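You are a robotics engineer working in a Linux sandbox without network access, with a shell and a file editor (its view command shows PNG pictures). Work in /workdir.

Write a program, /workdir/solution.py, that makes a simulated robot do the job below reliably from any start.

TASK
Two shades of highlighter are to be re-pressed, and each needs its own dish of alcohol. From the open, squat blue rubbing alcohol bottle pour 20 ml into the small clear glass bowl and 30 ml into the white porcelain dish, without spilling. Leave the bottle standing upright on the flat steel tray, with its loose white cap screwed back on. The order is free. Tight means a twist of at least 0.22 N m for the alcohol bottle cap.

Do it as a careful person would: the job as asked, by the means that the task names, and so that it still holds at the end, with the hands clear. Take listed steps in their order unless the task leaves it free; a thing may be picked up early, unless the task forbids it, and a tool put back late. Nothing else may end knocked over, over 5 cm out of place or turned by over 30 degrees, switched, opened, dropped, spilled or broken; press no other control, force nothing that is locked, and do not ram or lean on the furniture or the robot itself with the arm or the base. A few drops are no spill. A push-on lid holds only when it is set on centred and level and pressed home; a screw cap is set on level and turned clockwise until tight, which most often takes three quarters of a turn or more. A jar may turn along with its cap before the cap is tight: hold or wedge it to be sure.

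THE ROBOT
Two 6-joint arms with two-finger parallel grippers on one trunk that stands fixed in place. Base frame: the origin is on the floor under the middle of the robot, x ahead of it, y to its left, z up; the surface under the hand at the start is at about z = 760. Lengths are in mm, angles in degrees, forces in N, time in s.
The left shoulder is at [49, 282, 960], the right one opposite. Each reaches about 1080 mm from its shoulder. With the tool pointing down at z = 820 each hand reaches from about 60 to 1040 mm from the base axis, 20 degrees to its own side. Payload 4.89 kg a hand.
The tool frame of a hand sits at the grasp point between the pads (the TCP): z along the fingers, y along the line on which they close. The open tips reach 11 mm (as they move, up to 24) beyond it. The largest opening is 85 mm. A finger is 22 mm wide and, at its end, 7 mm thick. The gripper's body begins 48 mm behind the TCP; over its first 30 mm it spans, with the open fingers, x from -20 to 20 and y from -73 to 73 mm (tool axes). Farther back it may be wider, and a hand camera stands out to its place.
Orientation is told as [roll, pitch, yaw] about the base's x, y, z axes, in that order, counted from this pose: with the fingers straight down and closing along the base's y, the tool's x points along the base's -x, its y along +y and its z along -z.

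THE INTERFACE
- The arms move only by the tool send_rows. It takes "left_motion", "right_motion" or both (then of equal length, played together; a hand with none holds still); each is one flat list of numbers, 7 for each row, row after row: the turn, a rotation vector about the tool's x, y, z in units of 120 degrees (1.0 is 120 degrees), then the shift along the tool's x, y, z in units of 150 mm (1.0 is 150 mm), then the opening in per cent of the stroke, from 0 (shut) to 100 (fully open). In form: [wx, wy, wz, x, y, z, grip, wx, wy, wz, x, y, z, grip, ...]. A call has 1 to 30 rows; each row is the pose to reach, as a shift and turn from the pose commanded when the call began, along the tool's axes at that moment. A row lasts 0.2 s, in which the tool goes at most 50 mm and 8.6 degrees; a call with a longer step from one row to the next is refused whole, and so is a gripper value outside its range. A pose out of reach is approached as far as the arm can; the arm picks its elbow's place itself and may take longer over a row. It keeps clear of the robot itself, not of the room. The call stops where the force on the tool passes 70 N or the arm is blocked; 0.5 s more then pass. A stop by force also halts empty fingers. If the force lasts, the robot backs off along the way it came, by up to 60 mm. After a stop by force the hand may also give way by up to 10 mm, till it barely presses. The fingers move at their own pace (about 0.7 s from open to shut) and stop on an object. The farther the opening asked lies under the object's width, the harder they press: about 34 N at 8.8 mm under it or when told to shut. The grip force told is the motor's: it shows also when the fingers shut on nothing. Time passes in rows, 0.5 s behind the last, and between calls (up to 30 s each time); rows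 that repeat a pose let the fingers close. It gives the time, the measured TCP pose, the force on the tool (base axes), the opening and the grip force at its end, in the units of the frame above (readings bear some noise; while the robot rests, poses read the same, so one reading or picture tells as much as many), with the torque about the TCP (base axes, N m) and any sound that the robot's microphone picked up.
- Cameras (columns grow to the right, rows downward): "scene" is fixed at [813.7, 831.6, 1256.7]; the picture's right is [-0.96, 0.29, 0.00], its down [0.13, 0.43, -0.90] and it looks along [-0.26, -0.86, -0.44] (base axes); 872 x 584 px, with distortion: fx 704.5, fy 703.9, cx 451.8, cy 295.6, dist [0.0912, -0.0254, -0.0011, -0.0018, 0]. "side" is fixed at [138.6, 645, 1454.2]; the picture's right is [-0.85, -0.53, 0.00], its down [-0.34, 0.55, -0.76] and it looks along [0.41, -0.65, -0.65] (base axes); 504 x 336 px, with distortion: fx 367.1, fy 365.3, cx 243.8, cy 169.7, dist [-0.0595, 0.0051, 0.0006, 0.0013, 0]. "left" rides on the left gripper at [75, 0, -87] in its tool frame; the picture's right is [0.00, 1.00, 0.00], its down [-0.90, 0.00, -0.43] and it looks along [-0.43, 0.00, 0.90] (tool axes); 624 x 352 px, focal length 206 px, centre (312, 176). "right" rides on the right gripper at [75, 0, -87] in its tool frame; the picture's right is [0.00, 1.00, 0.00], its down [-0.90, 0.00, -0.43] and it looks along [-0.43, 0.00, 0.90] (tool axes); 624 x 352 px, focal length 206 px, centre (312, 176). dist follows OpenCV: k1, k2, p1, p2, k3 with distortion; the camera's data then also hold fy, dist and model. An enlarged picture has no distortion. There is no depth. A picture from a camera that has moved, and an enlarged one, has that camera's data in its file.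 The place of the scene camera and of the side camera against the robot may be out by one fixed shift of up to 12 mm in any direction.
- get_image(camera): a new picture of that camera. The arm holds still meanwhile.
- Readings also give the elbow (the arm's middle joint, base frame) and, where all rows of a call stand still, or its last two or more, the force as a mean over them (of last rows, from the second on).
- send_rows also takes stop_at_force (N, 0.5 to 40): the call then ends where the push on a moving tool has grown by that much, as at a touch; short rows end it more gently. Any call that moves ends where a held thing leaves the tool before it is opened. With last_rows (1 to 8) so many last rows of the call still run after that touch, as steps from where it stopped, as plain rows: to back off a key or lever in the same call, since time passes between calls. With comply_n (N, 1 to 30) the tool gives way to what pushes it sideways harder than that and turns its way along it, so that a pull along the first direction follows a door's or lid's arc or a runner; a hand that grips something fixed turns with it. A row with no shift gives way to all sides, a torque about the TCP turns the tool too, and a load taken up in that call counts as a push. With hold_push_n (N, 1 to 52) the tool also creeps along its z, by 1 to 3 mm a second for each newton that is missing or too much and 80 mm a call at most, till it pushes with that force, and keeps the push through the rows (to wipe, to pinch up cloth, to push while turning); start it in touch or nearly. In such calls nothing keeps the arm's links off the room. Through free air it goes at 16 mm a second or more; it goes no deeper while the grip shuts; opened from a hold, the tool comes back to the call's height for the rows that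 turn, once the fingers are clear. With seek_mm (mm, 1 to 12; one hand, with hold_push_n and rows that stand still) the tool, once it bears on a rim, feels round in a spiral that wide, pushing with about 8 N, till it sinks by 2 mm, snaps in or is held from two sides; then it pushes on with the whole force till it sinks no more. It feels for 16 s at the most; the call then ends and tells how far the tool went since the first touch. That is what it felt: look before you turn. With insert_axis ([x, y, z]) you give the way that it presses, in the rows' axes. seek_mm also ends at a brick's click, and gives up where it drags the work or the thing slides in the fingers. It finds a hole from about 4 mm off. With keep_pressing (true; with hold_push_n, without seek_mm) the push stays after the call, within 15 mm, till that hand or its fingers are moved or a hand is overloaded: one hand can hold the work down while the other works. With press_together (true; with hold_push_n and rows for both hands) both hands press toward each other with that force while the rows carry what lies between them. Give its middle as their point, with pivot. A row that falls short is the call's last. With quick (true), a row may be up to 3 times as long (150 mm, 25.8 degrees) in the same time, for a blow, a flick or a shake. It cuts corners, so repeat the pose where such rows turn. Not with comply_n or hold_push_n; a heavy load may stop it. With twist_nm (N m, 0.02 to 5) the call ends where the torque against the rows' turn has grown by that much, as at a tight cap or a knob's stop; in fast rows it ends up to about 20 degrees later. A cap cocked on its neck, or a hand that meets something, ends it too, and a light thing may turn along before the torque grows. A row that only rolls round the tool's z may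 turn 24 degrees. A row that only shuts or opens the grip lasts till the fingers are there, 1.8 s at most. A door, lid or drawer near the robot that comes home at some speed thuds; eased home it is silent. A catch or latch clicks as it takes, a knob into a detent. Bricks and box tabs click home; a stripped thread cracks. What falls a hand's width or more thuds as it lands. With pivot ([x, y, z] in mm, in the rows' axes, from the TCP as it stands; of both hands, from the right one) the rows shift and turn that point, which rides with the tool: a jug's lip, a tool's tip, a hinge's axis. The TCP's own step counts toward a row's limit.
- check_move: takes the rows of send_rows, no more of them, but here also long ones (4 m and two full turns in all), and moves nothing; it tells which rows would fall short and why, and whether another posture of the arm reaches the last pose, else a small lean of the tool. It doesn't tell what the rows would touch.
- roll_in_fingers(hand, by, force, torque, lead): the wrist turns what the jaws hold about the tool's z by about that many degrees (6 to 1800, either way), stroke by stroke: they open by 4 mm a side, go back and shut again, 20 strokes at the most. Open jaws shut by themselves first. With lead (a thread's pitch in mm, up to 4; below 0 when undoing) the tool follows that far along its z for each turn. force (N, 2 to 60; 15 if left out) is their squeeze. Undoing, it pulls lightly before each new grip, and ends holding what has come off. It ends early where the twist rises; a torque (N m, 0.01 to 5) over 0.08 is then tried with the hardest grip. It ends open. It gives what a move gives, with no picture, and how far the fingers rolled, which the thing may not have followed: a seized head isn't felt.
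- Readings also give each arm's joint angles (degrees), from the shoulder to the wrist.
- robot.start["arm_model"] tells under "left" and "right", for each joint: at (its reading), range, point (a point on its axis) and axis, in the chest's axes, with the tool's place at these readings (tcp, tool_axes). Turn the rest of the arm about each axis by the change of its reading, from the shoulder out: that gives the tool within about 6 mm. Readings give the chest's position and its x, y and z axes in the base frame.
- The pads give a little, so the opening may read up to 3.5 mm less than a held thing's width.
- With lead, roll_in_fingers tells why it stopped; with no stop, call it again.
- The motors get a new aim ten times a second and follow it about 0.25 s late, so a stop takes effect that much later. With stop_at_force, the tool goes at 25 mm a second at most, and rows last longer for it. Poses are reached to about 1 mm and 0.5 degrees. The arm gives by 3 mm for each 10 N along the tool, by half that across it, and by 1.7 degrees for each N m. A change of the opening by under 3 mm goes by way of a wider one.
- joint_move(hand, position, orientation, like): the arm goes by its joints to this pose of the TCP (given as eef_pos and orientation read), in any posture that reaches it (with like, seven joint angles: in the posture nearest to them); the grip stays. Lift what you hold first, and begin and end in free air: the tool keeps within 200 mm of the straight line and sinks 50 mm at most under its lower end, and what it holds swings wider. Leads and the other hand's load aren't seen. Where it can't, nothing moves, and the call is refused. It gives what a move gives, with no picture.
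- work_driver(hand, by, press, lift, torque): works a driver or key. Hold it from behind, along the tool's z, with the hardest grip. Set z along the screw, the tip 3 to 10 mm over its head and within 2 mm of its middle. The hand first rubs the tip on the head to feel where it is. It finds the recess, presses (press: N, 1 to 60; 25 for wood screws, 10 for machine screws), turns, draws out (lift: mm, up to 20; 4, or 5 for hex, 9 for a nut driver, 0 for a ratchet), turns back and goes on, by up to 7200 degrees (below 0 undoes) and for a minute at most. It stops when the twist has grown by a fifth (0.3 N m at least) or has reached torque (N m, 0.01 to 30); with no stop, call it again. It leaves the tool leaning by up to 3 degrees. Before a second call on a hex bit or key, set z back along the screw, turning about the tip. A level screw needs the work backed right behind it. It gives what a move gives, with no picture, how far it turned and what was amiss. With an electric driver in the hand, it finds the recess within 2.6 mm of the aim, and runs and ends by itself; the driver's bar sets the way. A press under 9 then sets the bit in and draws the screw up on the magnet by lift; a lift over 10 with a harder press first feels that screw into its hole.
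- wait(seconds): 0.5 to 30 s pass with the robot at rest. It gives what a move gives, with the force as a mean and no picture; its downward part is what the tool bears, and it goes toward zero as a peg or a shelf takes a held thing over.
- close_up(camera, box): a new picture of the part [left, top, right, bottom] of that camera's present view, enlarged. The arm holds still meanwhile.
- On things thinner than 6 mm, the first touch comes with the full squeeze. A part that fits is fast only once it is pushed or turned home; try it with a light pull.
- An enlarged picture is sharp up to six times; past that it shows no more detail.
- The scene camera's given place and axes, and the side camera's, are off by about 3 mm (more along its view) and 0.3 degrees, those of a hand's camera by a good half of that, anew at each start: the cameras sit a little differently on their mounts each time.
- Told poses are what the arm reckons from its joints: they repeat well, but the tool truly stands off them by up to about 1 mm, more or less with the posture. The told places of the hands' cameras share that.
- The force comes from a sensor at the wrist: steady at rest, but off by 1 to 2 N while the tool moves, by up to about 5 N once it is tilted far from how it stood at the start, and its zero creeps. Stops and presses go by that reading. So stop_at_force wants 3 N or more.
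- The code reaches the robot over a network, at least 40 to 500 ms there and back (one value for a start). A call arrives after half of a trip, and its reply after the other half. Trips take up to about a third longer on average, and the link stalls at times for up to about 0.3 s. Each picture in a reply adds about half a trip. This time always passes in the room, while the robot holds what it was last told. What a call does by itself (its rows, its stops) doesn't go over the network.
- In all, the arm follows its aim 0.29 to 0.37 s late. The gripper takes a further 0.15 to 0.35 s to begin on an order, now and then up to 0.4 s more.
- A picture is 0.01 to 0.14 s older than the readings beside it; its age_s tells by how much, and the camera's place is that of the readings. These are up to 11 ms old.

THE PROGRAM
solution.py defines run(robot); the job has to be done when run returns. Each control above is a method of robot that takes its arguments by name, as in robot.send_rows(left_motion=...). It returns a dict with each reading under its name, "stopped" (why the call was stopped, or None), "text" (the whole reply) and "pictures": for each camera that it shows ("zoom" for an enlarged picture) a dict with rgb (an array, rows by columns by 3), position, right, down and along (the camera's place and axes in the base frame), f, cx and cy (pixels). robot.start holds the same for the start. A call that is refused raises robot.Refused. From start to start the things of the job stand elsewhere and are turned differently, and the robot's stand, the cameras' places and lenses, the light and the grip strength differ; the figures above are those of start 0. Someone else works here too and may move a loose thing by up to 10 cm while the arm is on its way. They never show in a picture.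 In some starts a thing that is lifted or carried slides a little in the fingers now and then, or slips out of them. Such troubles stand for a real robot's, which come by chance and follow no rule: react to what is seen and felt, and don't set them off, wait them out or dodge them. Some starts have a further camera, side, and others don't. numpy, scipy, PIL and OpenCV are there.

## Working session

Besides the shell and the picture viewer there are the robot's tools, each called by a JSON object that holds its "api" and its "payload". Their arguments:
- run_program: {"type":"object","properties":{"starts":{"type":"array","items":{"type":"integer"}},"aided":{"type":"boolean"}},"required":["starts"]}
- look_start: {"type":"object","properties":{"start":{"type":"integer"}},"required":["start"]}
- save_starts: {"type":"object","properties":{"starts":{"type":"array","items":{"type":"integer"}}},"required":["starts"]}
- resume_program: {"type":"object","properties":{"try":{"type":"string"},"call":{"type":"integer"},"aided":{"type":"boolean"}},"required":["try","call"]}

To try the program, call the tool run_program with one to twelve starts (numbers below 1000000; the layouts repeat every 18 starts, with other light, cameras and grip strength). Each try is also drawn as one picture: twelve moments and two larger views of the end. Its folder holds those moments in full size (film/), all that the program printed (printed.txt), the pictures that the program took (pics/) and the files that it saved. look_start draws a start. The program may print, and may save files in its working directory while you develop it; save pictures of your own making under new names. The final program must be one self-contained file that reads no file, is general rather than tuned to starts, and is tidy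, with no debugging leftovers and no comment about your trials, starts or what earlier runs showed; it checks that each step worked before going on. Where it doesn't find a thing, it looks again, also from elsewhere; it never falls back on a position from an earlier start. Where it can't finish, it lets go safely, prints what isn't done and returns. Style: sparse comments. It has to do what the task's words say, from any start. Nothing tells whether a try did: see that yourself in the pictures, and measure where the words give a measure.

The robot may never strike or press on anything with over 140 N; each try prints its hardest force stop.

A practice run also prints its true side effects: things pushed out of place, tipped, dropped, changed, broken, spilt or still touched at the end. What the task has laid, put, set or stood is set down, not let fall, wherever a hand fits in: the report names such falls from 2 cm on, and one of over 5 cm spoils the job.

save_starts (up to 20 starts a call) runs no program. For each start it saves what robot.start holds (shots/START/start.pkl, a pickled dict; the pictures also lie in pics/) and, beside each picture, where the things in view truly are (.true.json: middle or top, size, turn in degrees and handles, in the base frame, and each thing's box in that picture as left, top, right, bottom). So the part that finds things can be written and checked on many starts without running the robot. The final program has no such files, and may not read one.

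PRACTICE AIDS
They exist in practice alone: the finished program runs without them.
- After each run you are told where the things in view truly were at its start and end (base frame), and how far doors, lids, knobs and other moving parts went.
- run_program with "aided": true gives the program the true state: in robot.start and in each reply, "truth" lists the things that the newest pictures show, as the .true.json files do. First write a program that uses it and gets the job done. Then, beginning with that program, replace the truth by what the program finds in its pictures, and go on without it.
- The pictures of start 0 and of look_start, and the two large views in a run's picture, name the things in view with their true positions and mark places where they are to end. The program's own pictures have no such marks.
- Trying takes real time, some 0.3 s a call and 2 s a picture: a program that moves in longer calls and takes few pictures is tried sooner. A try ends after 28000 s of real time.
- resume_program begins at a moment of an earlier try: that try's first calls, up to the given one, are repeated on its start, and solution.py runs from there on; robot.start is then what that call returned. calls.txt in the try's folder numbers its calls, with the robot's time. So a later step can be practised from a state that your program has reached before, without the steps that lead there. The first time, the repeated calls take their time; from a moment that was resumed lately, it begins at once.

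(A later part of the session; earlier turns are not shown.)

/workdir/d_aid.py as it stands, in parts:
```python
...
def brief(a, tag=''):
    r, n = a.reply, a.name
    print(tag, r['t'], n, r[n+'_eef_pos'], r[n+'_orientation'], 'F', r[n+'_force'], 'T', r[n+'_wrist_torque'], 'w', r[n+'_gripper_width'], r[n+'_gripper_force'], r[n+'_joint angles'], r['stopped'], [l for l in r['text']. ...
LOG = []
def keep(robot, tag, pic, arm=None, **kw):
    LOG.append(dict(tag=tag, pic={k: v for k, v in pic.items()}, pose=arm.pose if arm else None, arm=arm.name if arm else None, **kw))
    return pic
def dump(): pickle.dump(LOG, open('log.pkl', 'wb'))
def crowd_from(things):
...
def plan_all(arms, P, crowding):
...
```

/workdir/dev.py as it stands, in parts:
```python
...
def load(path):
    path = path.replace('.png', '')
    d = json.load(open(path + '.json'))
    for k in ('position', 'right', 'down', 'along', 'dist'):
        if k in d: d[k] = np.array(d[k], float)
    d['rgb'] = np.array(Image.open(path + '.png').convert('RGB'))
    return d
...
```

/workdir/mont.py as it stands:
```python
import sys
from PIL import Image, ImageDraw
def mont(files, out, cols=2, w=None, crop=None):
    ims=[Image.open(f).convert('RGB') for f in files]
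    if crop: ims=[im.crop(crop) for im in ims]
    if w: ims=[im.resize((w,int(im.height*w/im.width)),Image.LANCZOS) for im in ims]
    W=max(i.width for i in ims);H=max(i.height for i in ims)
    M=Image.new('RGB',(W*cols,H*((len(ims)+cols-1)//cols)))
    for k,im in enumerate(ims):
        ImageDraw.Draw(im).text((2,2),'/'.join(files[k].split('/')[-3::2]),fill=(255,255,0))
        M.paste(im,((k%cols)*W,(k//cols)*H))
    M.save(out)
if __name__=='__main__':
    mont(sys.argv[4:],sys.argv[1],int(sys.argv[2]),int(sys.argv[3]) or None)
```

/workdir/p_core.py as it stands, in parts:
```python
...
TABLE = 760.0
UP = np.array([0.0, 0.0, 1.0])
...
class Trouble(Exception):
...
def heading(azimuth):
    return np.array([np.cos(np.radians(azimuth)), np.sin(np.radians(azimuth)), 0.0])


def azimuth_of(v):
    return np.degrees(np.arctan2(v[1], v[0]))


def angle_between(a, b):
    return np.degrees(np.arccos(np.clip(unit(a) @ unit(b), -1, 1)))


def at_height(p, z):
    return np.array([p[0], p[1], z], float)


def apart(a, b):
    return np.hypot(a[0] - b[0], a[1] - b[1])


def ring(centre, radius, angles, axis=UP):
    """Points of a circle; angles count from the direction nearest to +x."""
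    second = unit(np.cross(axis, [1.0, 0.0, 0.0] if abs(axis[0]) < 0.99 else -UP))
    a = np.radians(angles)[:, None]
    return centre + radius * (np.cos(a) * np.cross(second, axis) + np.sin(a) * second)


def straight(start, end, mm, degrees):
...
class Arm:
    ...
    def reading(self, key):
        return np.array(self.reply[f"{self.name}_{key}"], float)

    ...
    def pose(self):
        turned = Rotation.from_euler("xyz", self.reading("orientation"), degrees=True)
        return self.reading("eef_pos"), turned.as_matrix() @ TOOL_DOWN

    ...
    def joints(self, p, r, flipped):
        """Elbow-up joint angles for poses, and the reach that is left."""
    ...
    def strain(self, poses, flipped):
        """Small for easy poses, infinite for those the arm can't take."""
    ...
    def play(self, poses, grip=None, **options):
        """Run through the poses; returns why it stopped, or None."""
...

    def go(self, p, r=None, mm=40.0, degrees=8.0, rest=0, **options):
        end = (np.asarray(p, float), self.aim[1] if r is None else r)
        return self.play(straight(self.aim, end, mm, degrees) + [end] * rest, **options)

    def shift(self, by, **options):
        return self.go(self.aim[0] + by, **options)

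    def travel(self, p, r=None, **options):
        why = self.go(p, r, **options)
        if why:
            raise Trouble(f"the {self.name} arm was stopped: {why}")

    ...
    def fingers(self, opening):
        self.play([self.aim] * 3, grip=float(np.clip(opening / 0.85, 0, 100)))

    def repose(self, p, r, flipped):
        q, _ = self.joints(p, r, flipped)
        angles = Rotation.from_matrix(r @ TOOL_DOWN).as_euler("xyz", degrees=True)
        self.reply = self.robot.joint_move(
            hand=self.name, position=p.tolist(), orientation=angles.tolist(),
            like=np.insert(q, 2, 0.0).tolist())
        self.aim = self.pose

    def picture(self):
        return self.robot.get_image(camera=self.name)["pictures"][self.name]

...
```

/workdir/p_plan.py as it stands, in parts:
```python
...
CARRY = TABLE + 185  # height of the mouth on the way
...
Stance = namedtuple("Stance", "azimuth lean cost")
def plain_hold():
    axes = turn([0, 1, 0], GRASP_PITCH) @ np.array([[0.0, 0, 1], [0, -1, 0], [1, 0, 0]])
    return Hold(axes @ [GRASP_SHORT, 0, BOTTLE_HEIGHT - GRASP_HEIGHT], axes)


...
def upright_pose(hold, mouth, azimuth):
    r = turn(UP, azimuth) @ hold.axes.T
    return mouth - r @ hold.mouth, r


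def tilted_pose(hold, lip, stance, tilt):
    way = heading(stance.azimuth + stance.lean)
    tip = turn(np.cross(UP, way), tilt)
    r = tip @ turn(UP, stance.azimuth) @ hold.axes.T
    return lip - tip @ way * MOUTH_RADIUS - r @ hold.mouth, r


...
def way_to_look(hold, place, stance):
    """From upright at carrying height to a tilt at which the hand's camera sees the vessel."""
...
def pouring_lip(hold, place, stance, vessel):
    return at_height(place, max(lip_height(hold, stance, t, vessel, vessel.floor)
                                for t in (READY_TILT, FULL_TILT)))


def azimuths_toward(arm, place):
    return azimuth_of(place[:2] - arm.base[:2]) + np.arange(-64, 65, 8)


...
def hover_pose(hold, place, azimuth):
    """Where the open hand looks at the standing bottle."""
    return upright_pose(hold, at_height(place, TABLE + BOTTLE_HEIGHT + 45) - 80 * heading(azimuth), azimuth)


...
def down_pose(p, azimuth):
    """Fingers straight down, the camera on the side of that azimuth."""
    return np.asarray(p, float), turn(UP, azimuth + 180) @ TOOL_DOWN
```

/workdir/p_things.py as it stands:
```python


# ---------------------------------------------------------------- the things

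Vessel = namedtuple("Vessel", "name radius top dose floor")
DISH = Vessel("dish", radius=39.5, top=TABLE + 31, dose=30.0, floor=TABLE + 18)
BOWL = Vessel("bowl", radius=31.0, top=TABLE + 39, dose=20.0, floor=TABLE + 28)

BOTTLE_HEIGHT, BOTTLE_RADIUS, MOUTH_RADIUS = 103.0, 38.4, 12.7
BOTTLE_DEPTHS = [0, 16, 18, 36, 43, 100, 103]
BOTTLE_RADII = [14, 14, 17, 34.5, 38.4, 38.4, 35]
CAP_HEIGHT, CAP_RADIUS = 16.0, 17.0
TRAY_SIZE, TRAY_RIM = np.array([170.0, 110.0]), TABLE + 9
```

```bash
cd /workdir && cat e6.py tmp/t1.py; cat shots/0/pics/000_scene.true.json | head -c 5000; ls runs/008_start0 runs/008_start0/pics; cat runs/008_start0/printed.txt | head -40
```

```text
def run(robot):
    st = robot.start
    L, R = Arm(robot, 'left'), Arm(robot, 'right'); L.grip = 0
    lip = np.array([600, -60, 850.])
    az, turn = -45, 65
    r = L.go(*pour_pose(lip + [0, 0, 90], az, turn, 0), mm=20); brief(r, 'left')
    r = robot.wait(seconds=3); print(r['left_mean force'])
    r = L.play([pour_pose(lip + [0, 0, 90 * (1 - t / 78)], az, turn, t) for t in np.arange(3, 79, 3)]); brief(r, 'left')
    robot.get_image(camera='left')
    r = L.play([pour_pose(lip, az, turn, t) for t in np.arange(79, 84.1, 1)]); brief(r, 'left')
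    robot.get_image(camera='left')
    r = robot.wait(seconds=10); brief(r, 'left')
    r = robot.get_image(camera='left'); print(truth(r, 'rubbing alcohol bottle'))
    r = L.play([pour_pose(lip + [0, 0, 90 * (1 - t / 84)], az, turn, t) for t in np.arange(81, -1, -3)]); brief(r, 'left')
    r = robot.wait(seconds=3); print(r['left_mean force'])
    robot.get_image(camera='scene')
import sys; sys.path.insert(0,'.')
from dev import *
exec(''.join(open(f).read() for f in ('p_core.py','p_things.py','p_plan.py','d_aid.py')))
import time, types
print(plain_hold())
for i in range(18):
    rb=types.SimpleNamespace(start=pickle.load(open(f'shots/{i}/start.pkl','rb')))
    T=true_of(i); g=lambda n: np.array(T[n].get('centre',T[n].get('top')))
    P=dict(bottle=g('rubbing alcohol bottle'),dish=g('porcelain mixing dish'),bowl=g('small glass bowl'),tray=g('drying tray')); P['cap']=P['bowl']-[385,219,13]
    arms=[Arm(rb,'left'),Arm(rb,'right')]; t=time.time()
    res=plan_all(arms,P,crowd_from([(P['dish'],40,791),(P['cap'],17,776),(P['cap']+[290,-225,0],22,818)]))
    for c,a,o,st in res:
        print(i,a.name[0],'%.1f'%c,{k:(None if s is None else (int(s.azimuth),s.lean,round(float(s.cost),1))) for k,s in st.items()}, [int(pouring_lip(plain_hold(),P[v.name],st[v.name],v)[2]) for v in (DISH,BOWL) if st[v.name]],'%.1fs'%(time.time()-t))
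{"time_s": 0.0, "things": [{"name": "rubbing alcohol bottle", "centre": [410.0, -42.0, 811.0], "size": [77.0, 77.0, 103.0], "yaw": -65.0, "tilt": 0, "foot_top_z": [760.0, 863.0], "box": [520, 234, 575, 312]}, {"name": "small glass bowl", "centre": [895.0, 199.0, 781.0], "size": [63.0, 62.0, 34.0], "yaw": -90.0, "tilt": 0, "foot_top_z": [764.0, 799.0], "box": [168, 418, 235, 473]}, {"name": "porcelain mixing dish", "centre": [470.0, -202.0, 775.0], "size": [80.0, 78.0, 31.0], "yaw": 113.0, "tilt": 0, "foot_top_z": [760.0, 791.0], "box": [451, 239, 499, 270]}, {"name": "drying tray", "top": [571.0, 307.0, 761.0], "size": [160.0, 100.0], "yaw": 79.0}, {"name": "pan tamper", "centre": [800.0, -245.0, 789.0], "size": [44.0, 27.0, 58.0], "yaw": -75.0, "tilt": 0, "foot_top_z": [760.0, 818.0], "box": [260, 245, 284, 285]}, {"name": "paper towel", "centre": [773.0, -105.0, 761.0], "corners": [[849.0, -77.0, 761.0], [752.0, -27.0, 764.0], [697.0, -133.0, 760.0], [795.0, -183.0, 760.0]], "top_z": 764.0, "own_corners": [[752.0, -27.0, 764.0], [697.0, -133.0, 760.0], [795.0, -183.0, 760.0], [849.0, -77.0, 761.0]], "lies_open": 1.0, "box": [244, 295, 347, 338]}, {"name": "drying tray", "centre": [571.0, 307.0, 764.0], "size": [170.0, 110.0, 9.0], "yaw": 79.0, "tilt": 0, "foot_top_z": [760.0, 769.0], "box": [475, 411, 613, 535]}, {"name": "alcohol bottle cap", "centre": [510.0, -20.0, 768.0], "size": [34.0, 34.0, 16.0], "yaw": -90.0, "tilt": 0, "foot_top_z": [760.0, 776.0], "box": [477, 302, 500, 323]}, {"name": "powder compact", "centre": [900.0, -270.0, 764.0], "size": [72.0, 50.0, 8.0], "yaw": -82.0, "tilt": 0, "foot_top_z": [760.0, 768.0], "box": [185, 265, 226, 290]}, {"name": "sponge", "centre": [690.0, -500.0, 776.0], "corners": [[727.0, -539.0, 763.0], [712.0, -451.0, 763.0], [653.0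, -461.0, 763.0], [668.0, -549.0, 777.0]], "top_z": 792.0, "box": [297, 195, 343, 228]}, {"name": "compact lid", "centre": [938.0, -265.0, 792.0], "handles": [[947.0, -264.0, 818.0]], "moves": "turns", "axis": [-0.14, 0.99, 0.0], "pivot": [926.0, -266.0, 768.0], "now": 110.0, "shut_open": [0.0, 110.0], "box": [165, 244, 190, 287]}]}runs/008_start0:
calls.txt
film
film.png
pics
printed.txt
solution.py

runs/008_start0/pics:
020_left.json
020_left.png
026_left.json
026_left.png
028_left.json
028_left.png
031_left.json
031_left.png
035_scene.json
035_scene.png
26.5 left [587.3, -65.0, 882.9] [0.6, 75.0, 135.5] F [-2.4, 0.1, -3.5] w 74.0 33.6 [25.3, 31.1, 0.0, 105.0, 30.2, -70.9, -5.2] None []
[-1.81, -0.19, -3.38]
36.2 left [545.2, -80.5, 851.9] [63.0, 5.3, -173.9] F [-1.3, -0.2, -3.5] w 74.0 32.7 [17.9, 42.5, 0.0, 86.2, -9.6, -37.2, 42.2] None []
38.6 left [545.1, -80.7, 857.8] [64.7, -0.2, -173.3] F [-0.6, -0.3, -3.9] w 74.0 33.1 [17.3, 43.4, 0.0, 84.9, -11.2, -34.2, 46.1] None []
49.7 left [545.0, -80.8, 857.6] [64.5, -0.6, -173.4] F [-1.0, 0.2, -3.5] w 74.0 33.3 [17.3, 43.5, 0.0, 84.6, -11.8, -34.2, 46.1] None []
{'name': 'rubbing alcohol bottle', 'centre': [547.0, -78.0, 858.0], 'size': [77.0, 77.0, 103.0], 'yaw': -67.0, 'tilt': 84, 'foot_top_z': [809.0, 908.0]}
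56.5 left [587.3, -64.8, 883.2] [1.4, 75.1, 136.3] F [-2.1, -0.2, -3.0] w 74.0 33.3 [25.3, 31.1, 0.0, 105.0, 30.3, -70.9, -4.9] None []
[-1.82, -0.15, -3.31]
```

View /workdir/start0/pics/000_scene.png

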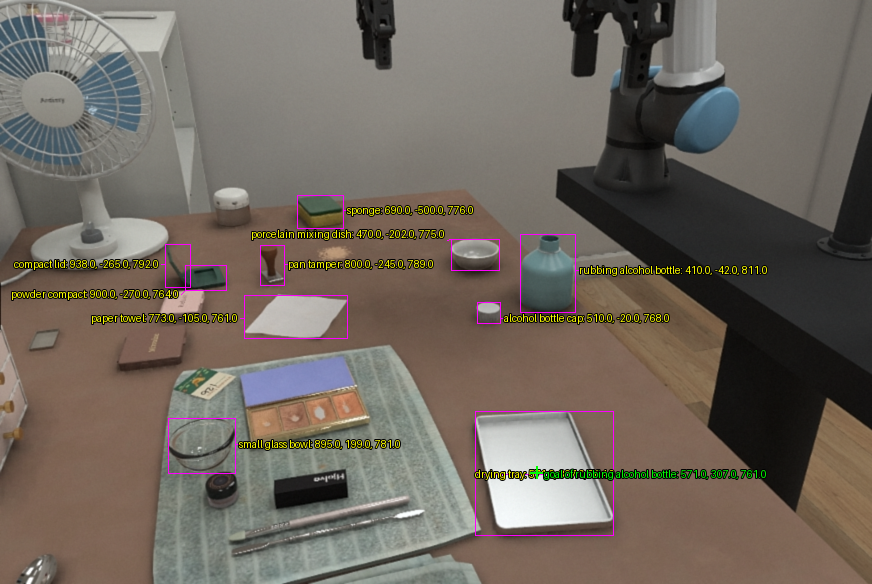

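```bash
cd /workdir && df -h . | tail -1 && cat >> p_plan.py <<'EOF'
def swing(arm, hold, mouth, azimuth):
    """Upright poses that take the bottle round the shoulder to a place."""
    def polar(point, facing):
        out = point - arm.base
        pan = azimuth_of(out)
        return np.array([np.hypot(out[0], out[1]), pan, point[2], (facing - pan + 180) % 360 - 180])

    p, r = arm.aim
    first, last = polar(p + r @ hold.mouth, azimuth_of(r @ hold.axes[:, 0])), polar(mouth, azimuth)
    change = last - first
    length = np.linalg.norm([change[0], np.radians(change[1]) * max(first[0], last[0]), change[2]])
    n = int(np.ceil(max(length / 36, abs(change[1] + change[3]) / 6.5))) + 2
    steps = np.cumsum(np.minimum(np.minimum(np.arange(n), np.arange(n)[::-1]) + 1, 3))
    poses = []
    for out, pan, z, aside in first + change * (steps / steps[-1])[:, None]:
        poses.append(upright_pose(hold, at_height(arm.base + out * heading(pan), z), pan + aside))
    return poses
EOF
python3 - <<'EOF'
import re
s=open('/workdir/p_core.py').read()
s=s.replace('''    def go(self, p, r=None''','''    def follow(self, poses, mm=45.0, degrees=8.2, **options):
        """Through the poses, with further ones between those that lie far apart."""
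        rows = [step for a, b in zip([self.aim] + poses, poses) for step in straight(a, b, mm, degrees)]
        why = self.play(rows, **options)
        if why:
            raise Trouble(f"the {self.name} arm was stopped: {why}")

    def go(self, p, r=None''')
open('/workdir/p_core.py','w').write(s)
EOF
cat > a1.py <<'EOF'
import time
def tr(r, name):
    c = [t for t in r.get('truth', []) if t['name'] == name and 'centre' in t]
    return c[0] if c else None
class Aid:
    def __init__(s, robot): s.robot = robot; s.T = {}; s.note(robot.start)
    def note(s, r):
        for t in r.get('truth', []):
            if 'centre' in t: s.T[t['name']] = t
    def at(s, n): return np.array(s.T[NAMES[n]]['centre'])
NAMES = dict(bottle='rubbing alcohol bottle', dish='porcelain mixing dish', bowl='small glass bowl', tray='drying tray', cap='alcohol bottle cap')
def run(robot):
    aid = Aid(robot)
    gi, cu = robot.get_image, robot.close_up
    class R:
        def __getattr__(s, k): return getattr(robot, k)
        def get_image(s, **k): r = gi(**k); aid.note(r); return r
        def close_up(s, **k): r = cu(**k); aid.note(r); return r
    try: flow(R(), aid)
    except Exception as e:
        import traceback; print(traceback.format_exc()[-900:])
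    finally: dump()
def flow(robot, aid):
    def snap(tag, arm, points=None):
        pic = arm.picture() if points is None else arm.close_up(points)
        return keep(robot, tag, pic, arm, truth={k: dict(aid.T[v]) for k, v in NAMES.items() if v in aid.T})
    def around(p, r): return ring(np.asarray(p, float), r, np.arange(0, 360, 45))
    arms = [Arm(robot, 'left'), Arm(robot, 'right')]
    for x, y, z in ((480, 200, 1080), (740, 150, 1020)):
        for a in arms: a.travel(*down_pose([x, a.side * y, z], 180), mm=48)
        for a in arms: snap('survey', a)
    P = {k: aid.at(k) for k in NAMES}
    for k in ('dish', 'bowl', 'cap'):
        a = arms[0 if k == 'bowl' else 1]
    crowding = crowd_from([(P['dish'], 40, 791), (P['cap'], 17, 776), (P['cap'] + [290, -225, 0], 22, 818)])
    cost, H, C, st = min(plan_all(arms, P, crowding), key=lambda t: t[0])
    print('holder', H.name, {k: (int(s.azimuth), s.lean) for k, s in st.items()})
    park = down_pose([300, C.side * 700, 1150], 180 + C.side * 50)
    C.follow([down_pose([520, C.side * 330, 1120], 180), park])
    hold = plain_hold()
    H.travel(*down_pose([560, H.side * 250, 1060], 180))
    H.repose(*upright_pose(hold, np.array([600, H.side * 250, 1080.]), 0), True)
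    az = st['grasp'].azimuth
    p, r = hover_pose(hold, P['bottle'], az)
    H.follow(swing(H, hold, p + r @ hold.mouth + 70 * UP, az) + [(p, r)] * 2)
    snap('hover', H)
    b = aid.at('bottle'); print('bottle moved', b - P['bottle']); mouth = at_height(b, TABLE + 103)
    snap('hover zoom', H, around(mouth, 22))
    p, r = upright_pose(hold, mouth, az)
    H.go(p - 55 * heading(az) + 6 * UP, r); why = H.go(p, r, mm=12, stop_at_force=6, rest=1); print('approach', why)
    snap('at bottle', H, around(mouth, 22))
    H.fingers(0); brief(H, 'grasp')
    snap('gripped', H, around(mouth, 22))
    H.shift(12 * UP, mm=6, rest=1); H.shift((CARRY - 863 - 12) * UP, mm=20, rest=1); brief(H, 'lifted')
    def mouth_now(): return H.pose[0] + H.pose[1] @ hold.mouth
    snap('lifted', H, around(mouth_now(), 22)); print(aid.T[NAMES['bottle']], mouth_now())
    for v in (DISH, BOWL):
        place = aid.at(v.name); s = st[v.name]
        way = way_to_look(hold, place, s)
        H.follow(swing(H, hold, way[0][0] + way[0][1] @ hold.mouth, s.azimuth) + way + way[-1:])
        snap('look ' + v.name, H); snap('look zoom ' + v.name, H, around(at_height(place, v.top), v.radius + 12))
        print(v.name, 'moved', aid.at(v.name) - P[v.name], aid.T[NAMES['bottle']]); brief(H, 'look')
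        H.follow(way[::-1])
    H.follow(swing(H, hold, at_height(H.base + 520 * heading(H.side * 22), CARRY), H.side * 22))
    # cap
    cap = aid.at('cap'); base_az = azimuth_of(cap - C.base) + 180
    C.follow([down_pose([480, C.side * 400, 1050], 180), down_pose(at_height(cap, 900) + 30 * heading(base_az), base_az)])
    C.fingers(56); snap('over cap', C); cap = aid.at('cap'); print('cap moved', cap - P['cap']); snap('over cap zoom', C, around(at_height(cap, 776), 40))
    C.travel(*down_pose(at_height(cap, 815), base_az), rest=1); snap('near cap', C, around(at_height(cap, 776), 40))
    print('down', C.go(*down_pose(at_height(cap, 787), base_az), mm=10, stop_at_force=6, rest=1)); C.fingers(0); brief(C, 'cap grip')
    snap('cap gripped', C, around(at_height(cap, 776), 40))
    C.travel(*down_pose(at_height(cap, 930), base_az), mm=25, rest=1); brief(C, 'cap up'); snap('cap lifted', C, around(C.pose[0] - 11 * UP, 40)); print(aid.T[NAMES['cap']])
    C.follow([down_pose([430, C.side * 520, 1000], 180 + C.side * 20)])
    # stand
    tray = aid.at('tray'); best = None
    for place, floor, extra in ((tray, 761, 0), (P['bottle'], 760, 3)):
        for az in azimuths_toward(H, place):
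            c = H.strain([upright_pose(hold, at_height(place, z), az) for z in (863, CARRY)] + [hover_pose(hold, place, az)], True) + extra
            c += ((az - azimuth_of(place - H.base) + H.side * 20) / 40) ** 2
            for cam in (az, az + 180):
                cc = c + C.strain([down_pose(at_height(place, z), cam + d) for z in (874, 960) for d in (-50, 50)], False) + (0 if cam == az else 100)
                if best is None or cc < best[0]: best = (cc, place, floor, az, cam)
    print('capping', best); _, place, floor, az, cam = best
    H.follow(swing(H, hold, at_height(place, CARRY), az)); snap('over stand', H)
    H.travel(*upright_pose(hold, at_height(place, floor + 103 + 8), az), mm=25)
    print('set', H.go(*upright_pose(hold, at_height(place, floor + 103 - 5), az), mm=3, stop_at_force=4)); brief(H, 'stood')
    snap('stood', H, around(mouth_now(), 22)); print(aid.T[NAMES['bottle']], mouth_now())
    m = at_height(aid.at('bottle'), floor + 103)
    # the wrist takes the short way to the first stroke
    now = azimuth_of(C.aim[1][:, 0]); first = cam + 50
    q0 = C.joints(*down_pose(m, first), False)[0]; print('q first', q0, 'now', C.reading('joint angles'))
    C.follow([down_pose(at_height(C.aim[0], 1010), now), down_pose(at_height(m, 1010) + 45 * heading(first), first), down_pose(at_height(m, 915) + 25 * heading(first), first)] ); C.play([C.aim])
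    brief(C, 'beside'); snap('beside mouth', C); snap('beside mouth zoom', C, around(m, 45))
    C.travel(*down_pose(at_height(m, m[2] + 27 + 6), first), mm=15, rest=1); snap('cap over mouth', H, around(m + 8 * UP, 30)); print(aid.T[NAMES['cap']], m)
    print('seat', C.go(*down_pose(at_height(m, m[2] + 5), first), mm=3, stop_at_force=5)); brief(C, 'seated'); C.reply = robot.wait(seconds=0.5); brief(C, 'seated')
    snap('seated', H, around(m + 8 * UP, 30)); print(aid.T[NAMES['cap']])
    for k in range(7):
        p = C.aim[0]
        why = C.play([down_pose(p, first - d) for d in np.arange(10, 101, 10)], hold_push_n=5, twist_nm=0.35); brief(C, 'stroke %d' % k)
        if why: break
        C.fingers(46); p = C.aim[0]
        C.play([down_pose(p, first - d) for d in np.arange(80, -1, -20)]); C.fingers(0)
    snap('tight', H, around(m + 8 * UP, 30)); print(aid.T[NAMES['cap']], aid.T[NAMES['bottle']])
    C.fingers(56); C.shift(110 * UP)
    C.follow([down_pose([430, C.side * 520, 1050], first)])
    H.fingers(85); H.travel(*hover_pose(hold, m, az)); snap('end', H)
EOF
cat > mk.sh <<'EOF'
#!/bin/bash
cd /workdir; cat "$@" > solution.py; python3 -m py_compile solution.py && wc -l solution.py
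EOF
chmod +x mk.sh; ./mk.sh p_core.py p_things.py p_plan.py d_aid.py a1.py
```

```text
/dev/vda        252G  1.6G   80G   2% /
527 solution.py
```

{"api": "run_program", "payload": {"starts": [0], "aided": true}}

```text
start 0: the program ran to its end; ended at 101 s after 50 calls; force stops 0; side effects: alcohol bottle is still touched; alcohol bottle/cap is still touched; picture: runs/009_start0/film.png
truly, at the start (base frame, mm): rubbing alcohol bottle middle [410.0, -42.0, 811.0], turned -65.0 degrees; small glass bowl middle [895.0, 199.0, 781.0], turned -90.0 degrees; porcelain mixing dish middle [470.0, -202.0, 775.0], turned 113.0 degrees; drying tray top [571.0, 307.0, 761.0], turned 79.0 degrees; pan tamper middle [800.0, -245.0, 789.0], turned -75.0 degrees; paper towel middle [773.0, -105.0, 761.0], its own corners [[752.0, -27.0, 764.0], [697.0, -133.0, 760.0], [795.0, -183.0, 760.0], [849.0, -77.0, 761.0]], 100% lying open; drying tray middle [571.0, 307.0, 764.0], turned 79.0 degrees; alcohol bottle cap middle [510.0, -20.0, 768.0], turned -90.0 degrees; powder compact middle [900.0, -270.0, 764.0], turned -82.0 degrees; sponge middle [690.0, -500.0, 776.0]; compact lid middle [938.0, -265.0, 792.0], turned to 110.0 degrees (shut 0.0, open 110.0)
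truly, at the end (base frame, mm): rubbing alcohol bottle middle [407.0, -40.0, 813.0], turned -81.0 degrees; small glass bowl middle [895.0, 199.0, 781.0], turned -90.0 degrees; porcelain mixing dish middle [470.0, -202.0, 775.0], turned 113.0 degrees; drying tray top [571.0, 307.0, 761.0], turned 79.0 degrees; alcohol bottle cap middle [449.0, -86.0, 996.0], turned 80.0 degrees; paper towel middle [773.0, -105.0, 761.0], its own corners [[752.0, -27.0, 764.0], [697.0, -133.0, 760.0], [795.0, -183.0, 760.0], [849.0, -77.0, 761.0]], 100% lying open; sticky note middle [766.0, 84.0, 773.0], its own corners [[728.0, 119.0, 774.0], [731.0, 46.0, 772.0], [804.0, 49.0, 772.0], [801.0, 123.0, 774.0]], 100% lying open; drying tray middle [571.0, 307.0, 764.0], turned 79.0 degrees; peach highlighter pan middle [742.0, 154.0, 771.0], turned -87.0 degrees; palette lid middle [791.0, 92.0, 770.0], turned to 180.0 degrees (shut 0.0, open 180.0); copper highlighter pan middle [773.0, 156.0, 771.0], turned -87.0 degrees; highlighter palette middle [788.0, 157.0, 770.0], turned -87.0 degrees; sticky note middle [818.0, 87.0, 773.0], its own corners [[779.0, 121.0, 774.0], [783.0, 48.0, 772.0], [857.0, 53.0, 772.0], [852.0, 126.0, 775.0]], 100% lying open; pan tamper middle [800.0, -245.0, 789.0], turned -75.0 degrees; bronze highlighter pan middle [803.0, 158.0, 771.0], turned -87.0 degrees
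truly, parts that move: compact lid turns from 0 (shut) to 110 (open) degrees: 110 at the start, -0 to 110 on the way, -0 at the end; palette lid turns from 0 (shut) to 180 (open) degrees: 180 at the start, 180 to 180 on the way, 180 at the end
: [818.0, 952.0]}
look 57.3 left [897.5, 263.3, 884.0] [-53.8, 22.0, 87.2] F [-1.5, -0.2, -2.6] T [-0.04, -0.17, 0.11] w 74.0 28.2 [-3.6, 50.2, 0.0, 59.7, -15.2, -71.9, -75.7] None []
cap moved [0. 0. 0.]
down None
cap grip 81.1 right [509.9, -19.7, 786.6] [0.1, 0.1, 41.6] F [0.0, 0.1, 0.6] T [-0.01, 0.0, 0.01] w 33.2 34.5 [28.8, 32.0, 0.0, 106.0, 137.9, 89.9, -12.9] None []
cap up 83.7 right [509.9, -19.8, 929.6] [0.1, 0.1, 41.6] F [-0.1, -0.2, -0.2] T [0.02, -0.02, -0.02] w 33.2 34.0 [28.8, 19.7, 0.0, 98.9, 118.6, 89.9, -12.9] None []
{'name': 'alcohol bottle cap', 'centre': [510.0, -20.0, 911.0], 'size': [34.0, 34.0, 16.0], 'yaw': -90.0, 'tilt': 0, 'foot_top_z': [903.0, 919.0]}
capping (np.float64(4.350554483282916), array([410., -42., 811.]), 760, np.float64(-36.85713550503875), np.float64(-36.85713550503875))
set stopped in row 4 (left hand): the force on the tool changed by as much as was asked; the commanded pose now lies on the row's line, as far along as the tool got
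stood 96.3 left [407.9, -40.7, 812.7] [0.3, 74.7, 143.6] F [-1.5, -1.0, -1.6] T [-0.05, -0.15, 0.29] w 74.0 28.1 [41.5, 28.7, 0.0, 127.9, 51.1, -94.6, 1.4] stopped in row 4 (left hand): the force on the tool changed by as much as was asked; the commanded pose now lies on the row's line, as far along as the tool got ["stopped in row 4 (left hand): the force on the tool changed by as much as was asked; the commanded pose now lies on the row's line, as far along as the tool got"]
{'name': 'rubbing alcohol bottle', 'centre': [407.0, -40.0, 813.0], 'size': [77.0, 77.0, 103.0], 'yaw': -81.0, 'tilt': 3, 'foot_top_z': [759.0, 867.0]} [410.57676559 -42.60141468 866.68351182]
q first [  32.53884112   14.8183834   117.86599335  132.68437675   90.
 -160.60402338] now [-35.7 -15.3   0.  124.3 109.1  89.8 -15.7]
Traceback (most recent call last):
  File "solution.py", line 440, in run
    try: flow(R(), aid)
         ~~~~^^^^^^^^^^
  File "solution.py", line 513, in flow
    C.follow([down_pose(at_height(C.aim[0], 1010), now), down_pose(at_height(m, 1010) + 45 * heading(first), first), down_pose(at_height(m, 915) + 25 * heading(first), first)] ); C.play([C.aim])
    ~~~~~~~~^^^^^^^^^^^^^^^^^^^^^^^^^^^^^^^^^^^^^^^^^^^^^^^^^^^^^^^^^^^^^^^^^^^^^^^^^^^^^^^^^^^^^^^^^^^^^^^^^^^^^^^^^^^^^^^^^^^^^^^^^^^^^^^^^^^^^^^^^^^^^^^^^^^^^^^^^^^^^^^^^^^^^
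  File "solution.py", line 166, in follow
    raise Trouble(f"the {self.name} arm was stopped: {why}")
<run_path>.Trouble: the right arm was stopped: out of reach
```

```bash
cd /workdir && cut -c1-260 runs/009_start0/printed.txt | head -12; ls runs/009_start0 runs/009_start0/pics | tr '\n' ' '; cat runs/009_start0/calls.txt | cut -c1-100; python3 -c "
import pickle
s=pickle.load(open('shots/0/start.pkl','rb'))
print(s['arm_model']['left']['range'],s['arm_model']['right']['range'])"
```

```text
holder left {'grasp': (-28, 0), 'dish': (-88, -60), 'bowl': (-46, -60), 'tray': (19, 0)}
bottle moved [0. 0. 0.]
approach None
grasp 34.9 left [407.8, -40.6, 809.9] [-0.2, 74.6, 151.1] F [-1.0, 0.2, -1.5] T [-0.13, -0.22, 0.12] w 75.6 33.9 [46.9, 30.5, 0.0, 124.7, 49.0, -107.5, 4.9] None []
lifted 38.5 left [408.3, -40.6, 892.1] [-0.2, 74.6, 151.1] F [-1.5, -0.7, -2.9] T [-0.07, -0.18, 0.23] w 75.6 33.9 [46.8, 19.1, 0.0, 122.9, 35.8, -107.5, 4.9] None []
{'name': 'rubbing alcohol bottle', 'centre': [411.0, -42.0, 894.0], 'size': [77.0, 77.0, 103.0], 'yaw': -66.0, 'tilt': 0, 'foot_top_z': [842.0, 945.0]} [411.2377372  -42.26589005 946.07772235]
dish moved [0. 0. 0.] {'name': 'rubbing alcohol bottle', 'centre': [515.0, -161.0, 885.0], 'size': [77.0, 77.0, 103.0], 'yaw': -109.0, 'tilt': 59, 'foot_top_z': [815.0, 954.0]}
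look 44.9 left [515.0, -156.7, 886.2] [-53.4, 22.0, 45.8] F [-1.4, 0.3, -3.0] T [-0.19, -0.19, 0.16] w 75.6 33.7 [34.2, 35.2, 0.0, 86.7, -4.4, -69.0, -78.1] None []
bowl moved [0. 0. 0.] {'name': 'rubbing alcohol bottle', 'centre': [896.0, 262.0, 885.0], 'size': [77.0, 77.0, 103.0], 'yaw': -78.0, 'tilt': 59, 'foot_top_z': [818.0, 952.0]}
look 57.3 left [897.5, 263.3, 884.0] [-53.8, 22.0, 87.2] F [-1.5, -0.2, -2.6] T [-0.04, -0.17, 0.11] w 74.0 28.2 [-3.6, 50.2, 0.0, 59.7, -15.2, -71.9, -75.7] None []
cap moved [0. 0. 0.]
down None
runs/009_start0: calls.txt film film.png log.pkl pics printed.txt solution.py  runs/009_start0/pics: 000_left.json 000_left.png 000_right.json 000_right.png 000_scene.json 000_scene.png 000_side.json 000_side.png 003_left.json 003_left.png 004_right.json 004_right.png 008_left.json 008_left.png 009_right.json 009_right.png 016_left.json 016_left.png 017_zoom.json 017_zoom.png 021_zoom.json 021_zoom.png 024_zoom.json 024_zoom.png 027_zoom.json 027_zoom.png 030_left.json 030_left.png 031_zoom.json 031_zoom.png 036_left.json 036_left.png 037_zoom.json 037_zoom.png 044_right.json 044_right.png 045_zoom.json 045_zoom.png 047_zoom.json 047_zoom.png 051_zoom.json 051_zoom.png 054_zoom.json 054_zoom.png 058_left.json 058_left.png 061_zoom.json 061_zoom.png 1 1.2 s send_rows
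2 3.5 s send_rows
3 3.7 s get_image
4 4.0 s get_image
5 7.0 s send_rows
6 9.9 s send_rows
7 10.2 s get_image
8 10.5 s get_image
9 15.1 s send_rows
10 18.0 s send_rows
11 22.6 s joint_move
12 26.9 s send_rows
13 27.1 s get_image
14 27.4 s close_up
15 28.8 s send_rows
16 32.1 s send_rows
17 32.3 s close_up
18 34.9 s send_rows
19 35.1 s close_up
20 36.6 s send_rows
21 38.5 s send_rows
22 38.7 s close_up
23 44.9 s send_rows
24 45.1 s get_image
25 45.5 s close_up
26 49.0 s send_rows
27 55.9 s send_rows
28 57.3 s send_rows
29 57.5 s get_image
30 57.8 s close_up
31 61.4 s send_rows
32 65.8 s send_rows
33 71.1 s send_rows
34 73.8 s send_rows
35 74.0 s get_image
36 74.4 s close_up
37 76.1 s send_rows
38 76.3 s close_up
39 78.6 s send_rows
40 81.1 s send_rows
41 81.3 s close_up
42 83.7 s send_rows
43 83.9 s close_up
44 87.3 s send_rows
45 92.9 s send_rows
46 93.2 s get_image
47 94.7 s send_rows
48 96.3 s send_rows
49 96.6 s close_up
50 101.1 s send_rows
[[-170.0, 170.0], [-95.0, 112.0], [0.0, 0.0], [2.0, 164.0], [-66.0, 273.0], [-170.0, 170.0], [-175.0, 175.0]] [[-170.0, 170.0], [-95.0, 112.0], [0.0, 0.0], [2.0, 164.0], [-66.0, 273.0], [-170.0, 170.0], [-175.0, 175.0]]
```

View /workdir/runs/009_start0/film.png

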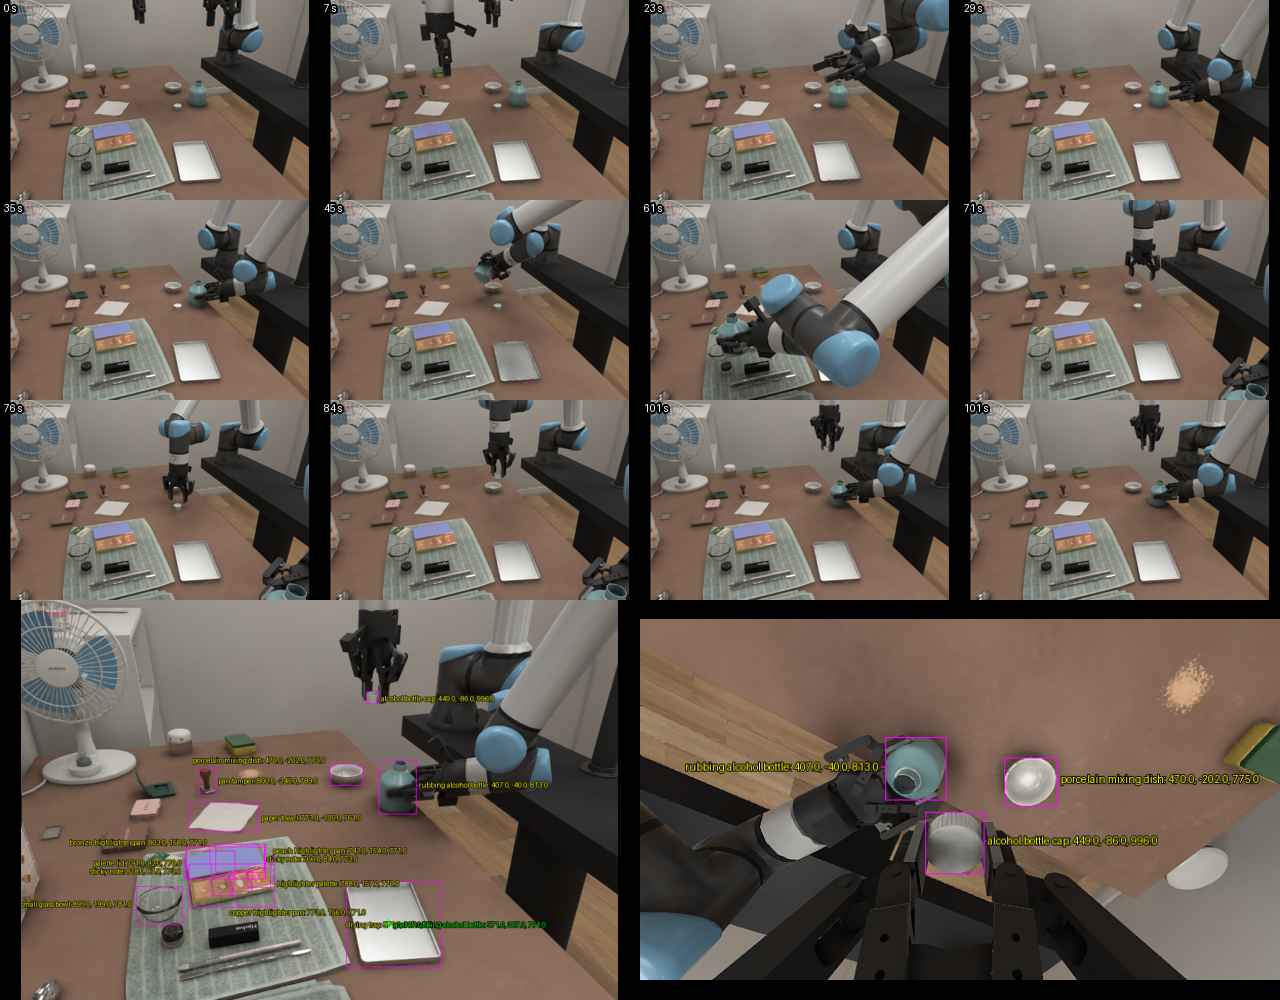

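```bash
cd /workdir && P=runs/009_start0/pics; python3 mont.py tmp/a.png 3 520 $P/016_left.png $P/017_zoom.png $P/021_zoom.png $P/027_zoom.png $P/030_left.png $P/031_zoom.png $P/036_left.png $P/037_zoom.png $P/045_zoom.png $P/047_zoom.png $P/054_zoom.png $P/061_zoom.png
```

```text
(no output)
```

View /workdir/tmp/a.png

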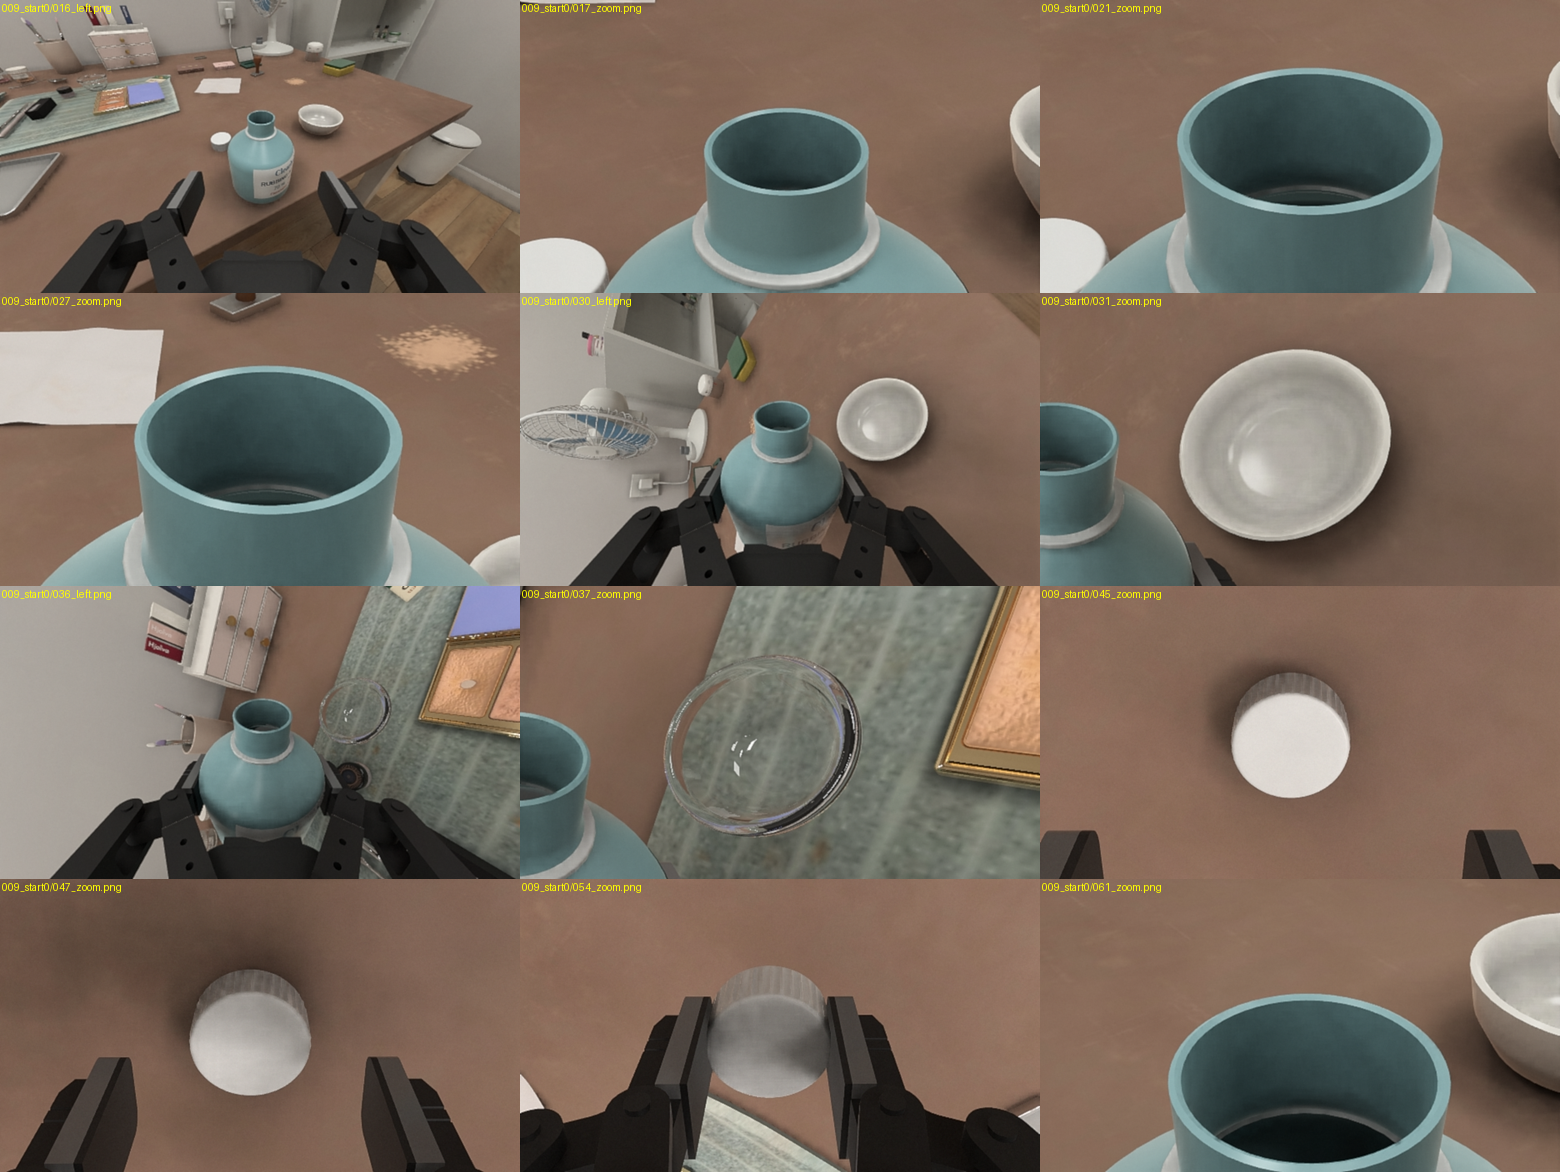

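```bash
cd /workdir && cat >> d_aid.py <<'EOF'
def resumed(robot, start):
    first = pickle.load(open(f'/workdir/shots/{start}/start.pkl', 'rb'))
    class R:
        def __getattr__(s, k): return getattr(robot, k)
    r = R(); r.start = dict(robot.start)
    for k in ('arm_model', 'pictures', 'chest position'): r.start[k] = first[k]
    return r
def around(p, r): return ring(np.asarray(p, float), r, np.arange(0, 360, 45))
EOF
cat > a2.py <<'EOF'
def run(robot):
    robot = resumed(robot, 0)
    H = Arm(robot, 'left'); H.grip = 0; hold = plain_hold()
    def mouth_now(): return H.pose[0] + H.pose[1] @ hold.mouth
    def tilt_now(): return angle_between(H.pose[1] @ hold.axes[:, 2], UP)
    for v, place, s, top, n in ((DISH, np.array([470., -202, 0]), Stance(-88.9, -60, 0), 90, 10), (BOWL, np.array([895., 199, 0]), Stance(-46, -60, 0), 94, 10)):
        way = way_to_look(hold, place, s)
        if v is BOWL: H.follow(swing(H, hold, way[0][0] + way[0][1] @ hold.mouth, s.azimuth) + way + way[-1:])
        else: H.follow(way[-1:])
        view = around(at_height(place, v.top), v.radius + 6)
        H.close_up(view); H.close_up(around(mouth_now(), 22))
        lip = pouring_lip(hold, place, s, v); print(lip)
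        H.follow([tilted_pose(hold, lip, s, 73)] * 2, mm=15, degrees=4); brief(H, 'ready'); print(tilt_now())
        H.picture(); H.close_up(view); H.close_up(around(mouth_now(), 22))
        tilts = list(np.linspace(73, top, 8)[1:]) + [top] * n + list(np.linspace(top, 70, 4)[1:]) + [70]
        H.play([tilted_pose(hold, lip, s, t) for t in tilts]); brief(H, 'poured'); print(tilt_now())
        H.close_up(view); robot.wait(seconds=1.5); H.close_up(view); H.close_up(around(mouth_now(), 22))
        H.follow(way[-1:] * 2, mm=15, degrees=4); H.close_up(view); H.picture()
        H.follow(way[::-1])
    robot.get_image(camera='scene')
EOF
./mk.sh p_core.py p_things.py p_plan.py d_aid.py a2.py
```

```text
449 solution.py
```

{"api": "resume_program", "payload": {"try": "009_start0", "call": 25, "aided": true}}

```text
start 0: the program ran to its end; ended at 91 s after 34 calls; force stops 0; side effects: alcohol bottle is still touched; picture: runs/010_start0/film.png
truly, at the start (base frame, mm): rubbing alcohol bottle middle [410.0, -42.0, 811.0], turned -65.0 degrees; small glass bowl middle [895.0, 199.0, 781.0], turned -90.0 degrees; porcelain mixing dish middle [470.0, -202.0, 775.0], turned 113.0 degrees; drying tray top [571.0, 307.0, 761.0], turned 79.0 degrees; pan tamper middle [800.0, -245.0, 789.0], turned -75.0 degrees; paper towel middle [773.0, -105.0, 761.0], its own corners [[752.0, -27.0, 764.0], [697.0, -133.0, 760.0], [795.0, -183.0, 760.0], [849.0, -77.0, 761.0]], 100% lying open; drying tray middle [571.0, 307.0, 764.0], turned 79.0 degrees; alcohol bottle cap middle [510.0, -20.0, 768.0], turned -90.0 degrees; powder compact middle [900.0, -270.0, 764.0], turned -82.0 degrees; sponge middle [690.0, -500.0, 776.0]; compact lid middle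 [938.0, -265.0, 792.0], turned to 110.0 degrees (shut 0.0, open 110.0)
truly, at the end (base frame, mm): rubbing alcohol bottle middle [843.0, 267.0, 891.0], turned -91.0 degrees; small glass bowl middle [895.0, 199.0, 781.0], turned -90.0 degrees; porcelain mixing dish middle [470.0, -202.0, 775.0], turned 113.0 degrees; drying tray top [571.0, 307.0, 761.0], turned 79.0 degrees; pigment pot lid middle [878.0, 260.0, 781.0], turned -90.0 degrees; lipstick middle [819.0, 282.0, 775.0], turned 86.0 degrees; small pigment pot middle [878.0, 260.0, 774.0], turned -90.0 degrees; lipstick cap middle [785.0, 285.0, 775.0], turned 86.0 degrees; silicone applicator brush middle [792.0, 319.0, 769.0], turned 0.0 degrees; ribbed hand towel middle [798.0, 200.0, 763.0], its own corners [[655.0, 373.0, 763.0], [665.0, 24.0, 763.0], [924.0, 12.0, 763.0], [920.0, 383.0, 763.0]], 100% lying open; makeup spatula middle [786.0, 335.0, 767.0], turned -1.0 degrees; champagne highlighter pan middle [833.0, 159.0, 771.0], turned -87.0 degrees; bronze highlighter pan middle [803.0, 158.0, 771.0], turned -87.0 degrees; highlighter palette middle [788.0, 157.0, 770.0], turned -87.0 degrees; copper highlighter pan middle [773.0, 156.0, 771.0], turned -87.0 degrees; peach highlighter pan middle [742.0, 154.0, 771.0], turned -87.0 degrees
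truly, parts that move: compact lid turns from 0 (shut) to 110 (open) degrees: 110 at the start, -0 to 110 on the way, -0 at the end; palette lid turns from 0 (shut) to 180 (open) degrees: 180 at the start, 180 to 180 on the way, 180 at the end
[ 470.         -202.          840.99722646]
ready 49.2 left [515.7, -170.8, 838.7] [-57.3, 9.2, 44.0] F [-1.3, -0.3, -2.8] T [-0.1, -0.18, 0.18] w 75.6 33.4 [38.2, 39.0, 0.0, 88.4, 4.5, -78.5, -86.5] None []
72.99475853139785
poured 55.2 left [516.2, -170.8, 835.8] [-56.5, 11.9, 44.1] F [-1.1, -0.2, -2.4] T [-0.12, -0.15, 0.16] w 74.8 30.8 [37.5, 39.5, 0.0, 88.0, 3.7, -76.4, -84.7] None []
70.18649264481104
[895.         199.         848.99722646]
ready 75.4 left [908.6, 252.0, 847.4] [-57.3, 9.4, 86.7] F [-1.2, -0.3, -1.5] T [-0.01, -0.06, 0.09] w 74.0 27.6 [0.1, 53.2, 0.0, 59.9, -9.5, -82.2, -83.8] None []
72.80002049525069
poured 81.5 left [908.9, 252.0, 845.0] [-56.5, 12.0, 86.9] F [-0.8, -0.6, -1.2] T [0.03, -0.02, 0.14] w 74.0 27.6 [-0.4, 53.5, 0.0, 59.5, -10.2, -80.5, -81.8] None []
70.08916122509376
```

```bash
cd /workdir; ls runs/010_start0/pics/*.png | tr '\n' ' '
```

```text
runs/010_start0/pics/032_zoom.png runs/010_start0/pics/034_zoom.png runs/010_start0/pics/035_zoom.png runs/010_start0/pics/037_left.png runs/010_start0/pics/038_zoom.png runs/010_start0/pics/039_zoom.png runs/010_start0/pics/043_zoom.png runs/010_start0/pics/045_zoom.png runs/010_start0/pics/046_zoom.png runs/010_start0/pics/049_zoom.png runs/010_start0/pics/050_left.png runs/010_start0/pics/055_zoom.png runs/010_start0/pics/056_zoom.png runs/010_start0/pics/058_left.png runs/010_start0/pics/059_zoom.png runs/010_start0/pics/060_zoom.png runs/010_start0/pics/063_zoom.png runs/010_start0/pics/065_zoom.png runs/010_start0/pics/066_zoom.png runs/010_start0/pics/068_zoom.png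 runs/010_start0/pics/070_left.png runs/010_start0/pics/072_scene.png 
```

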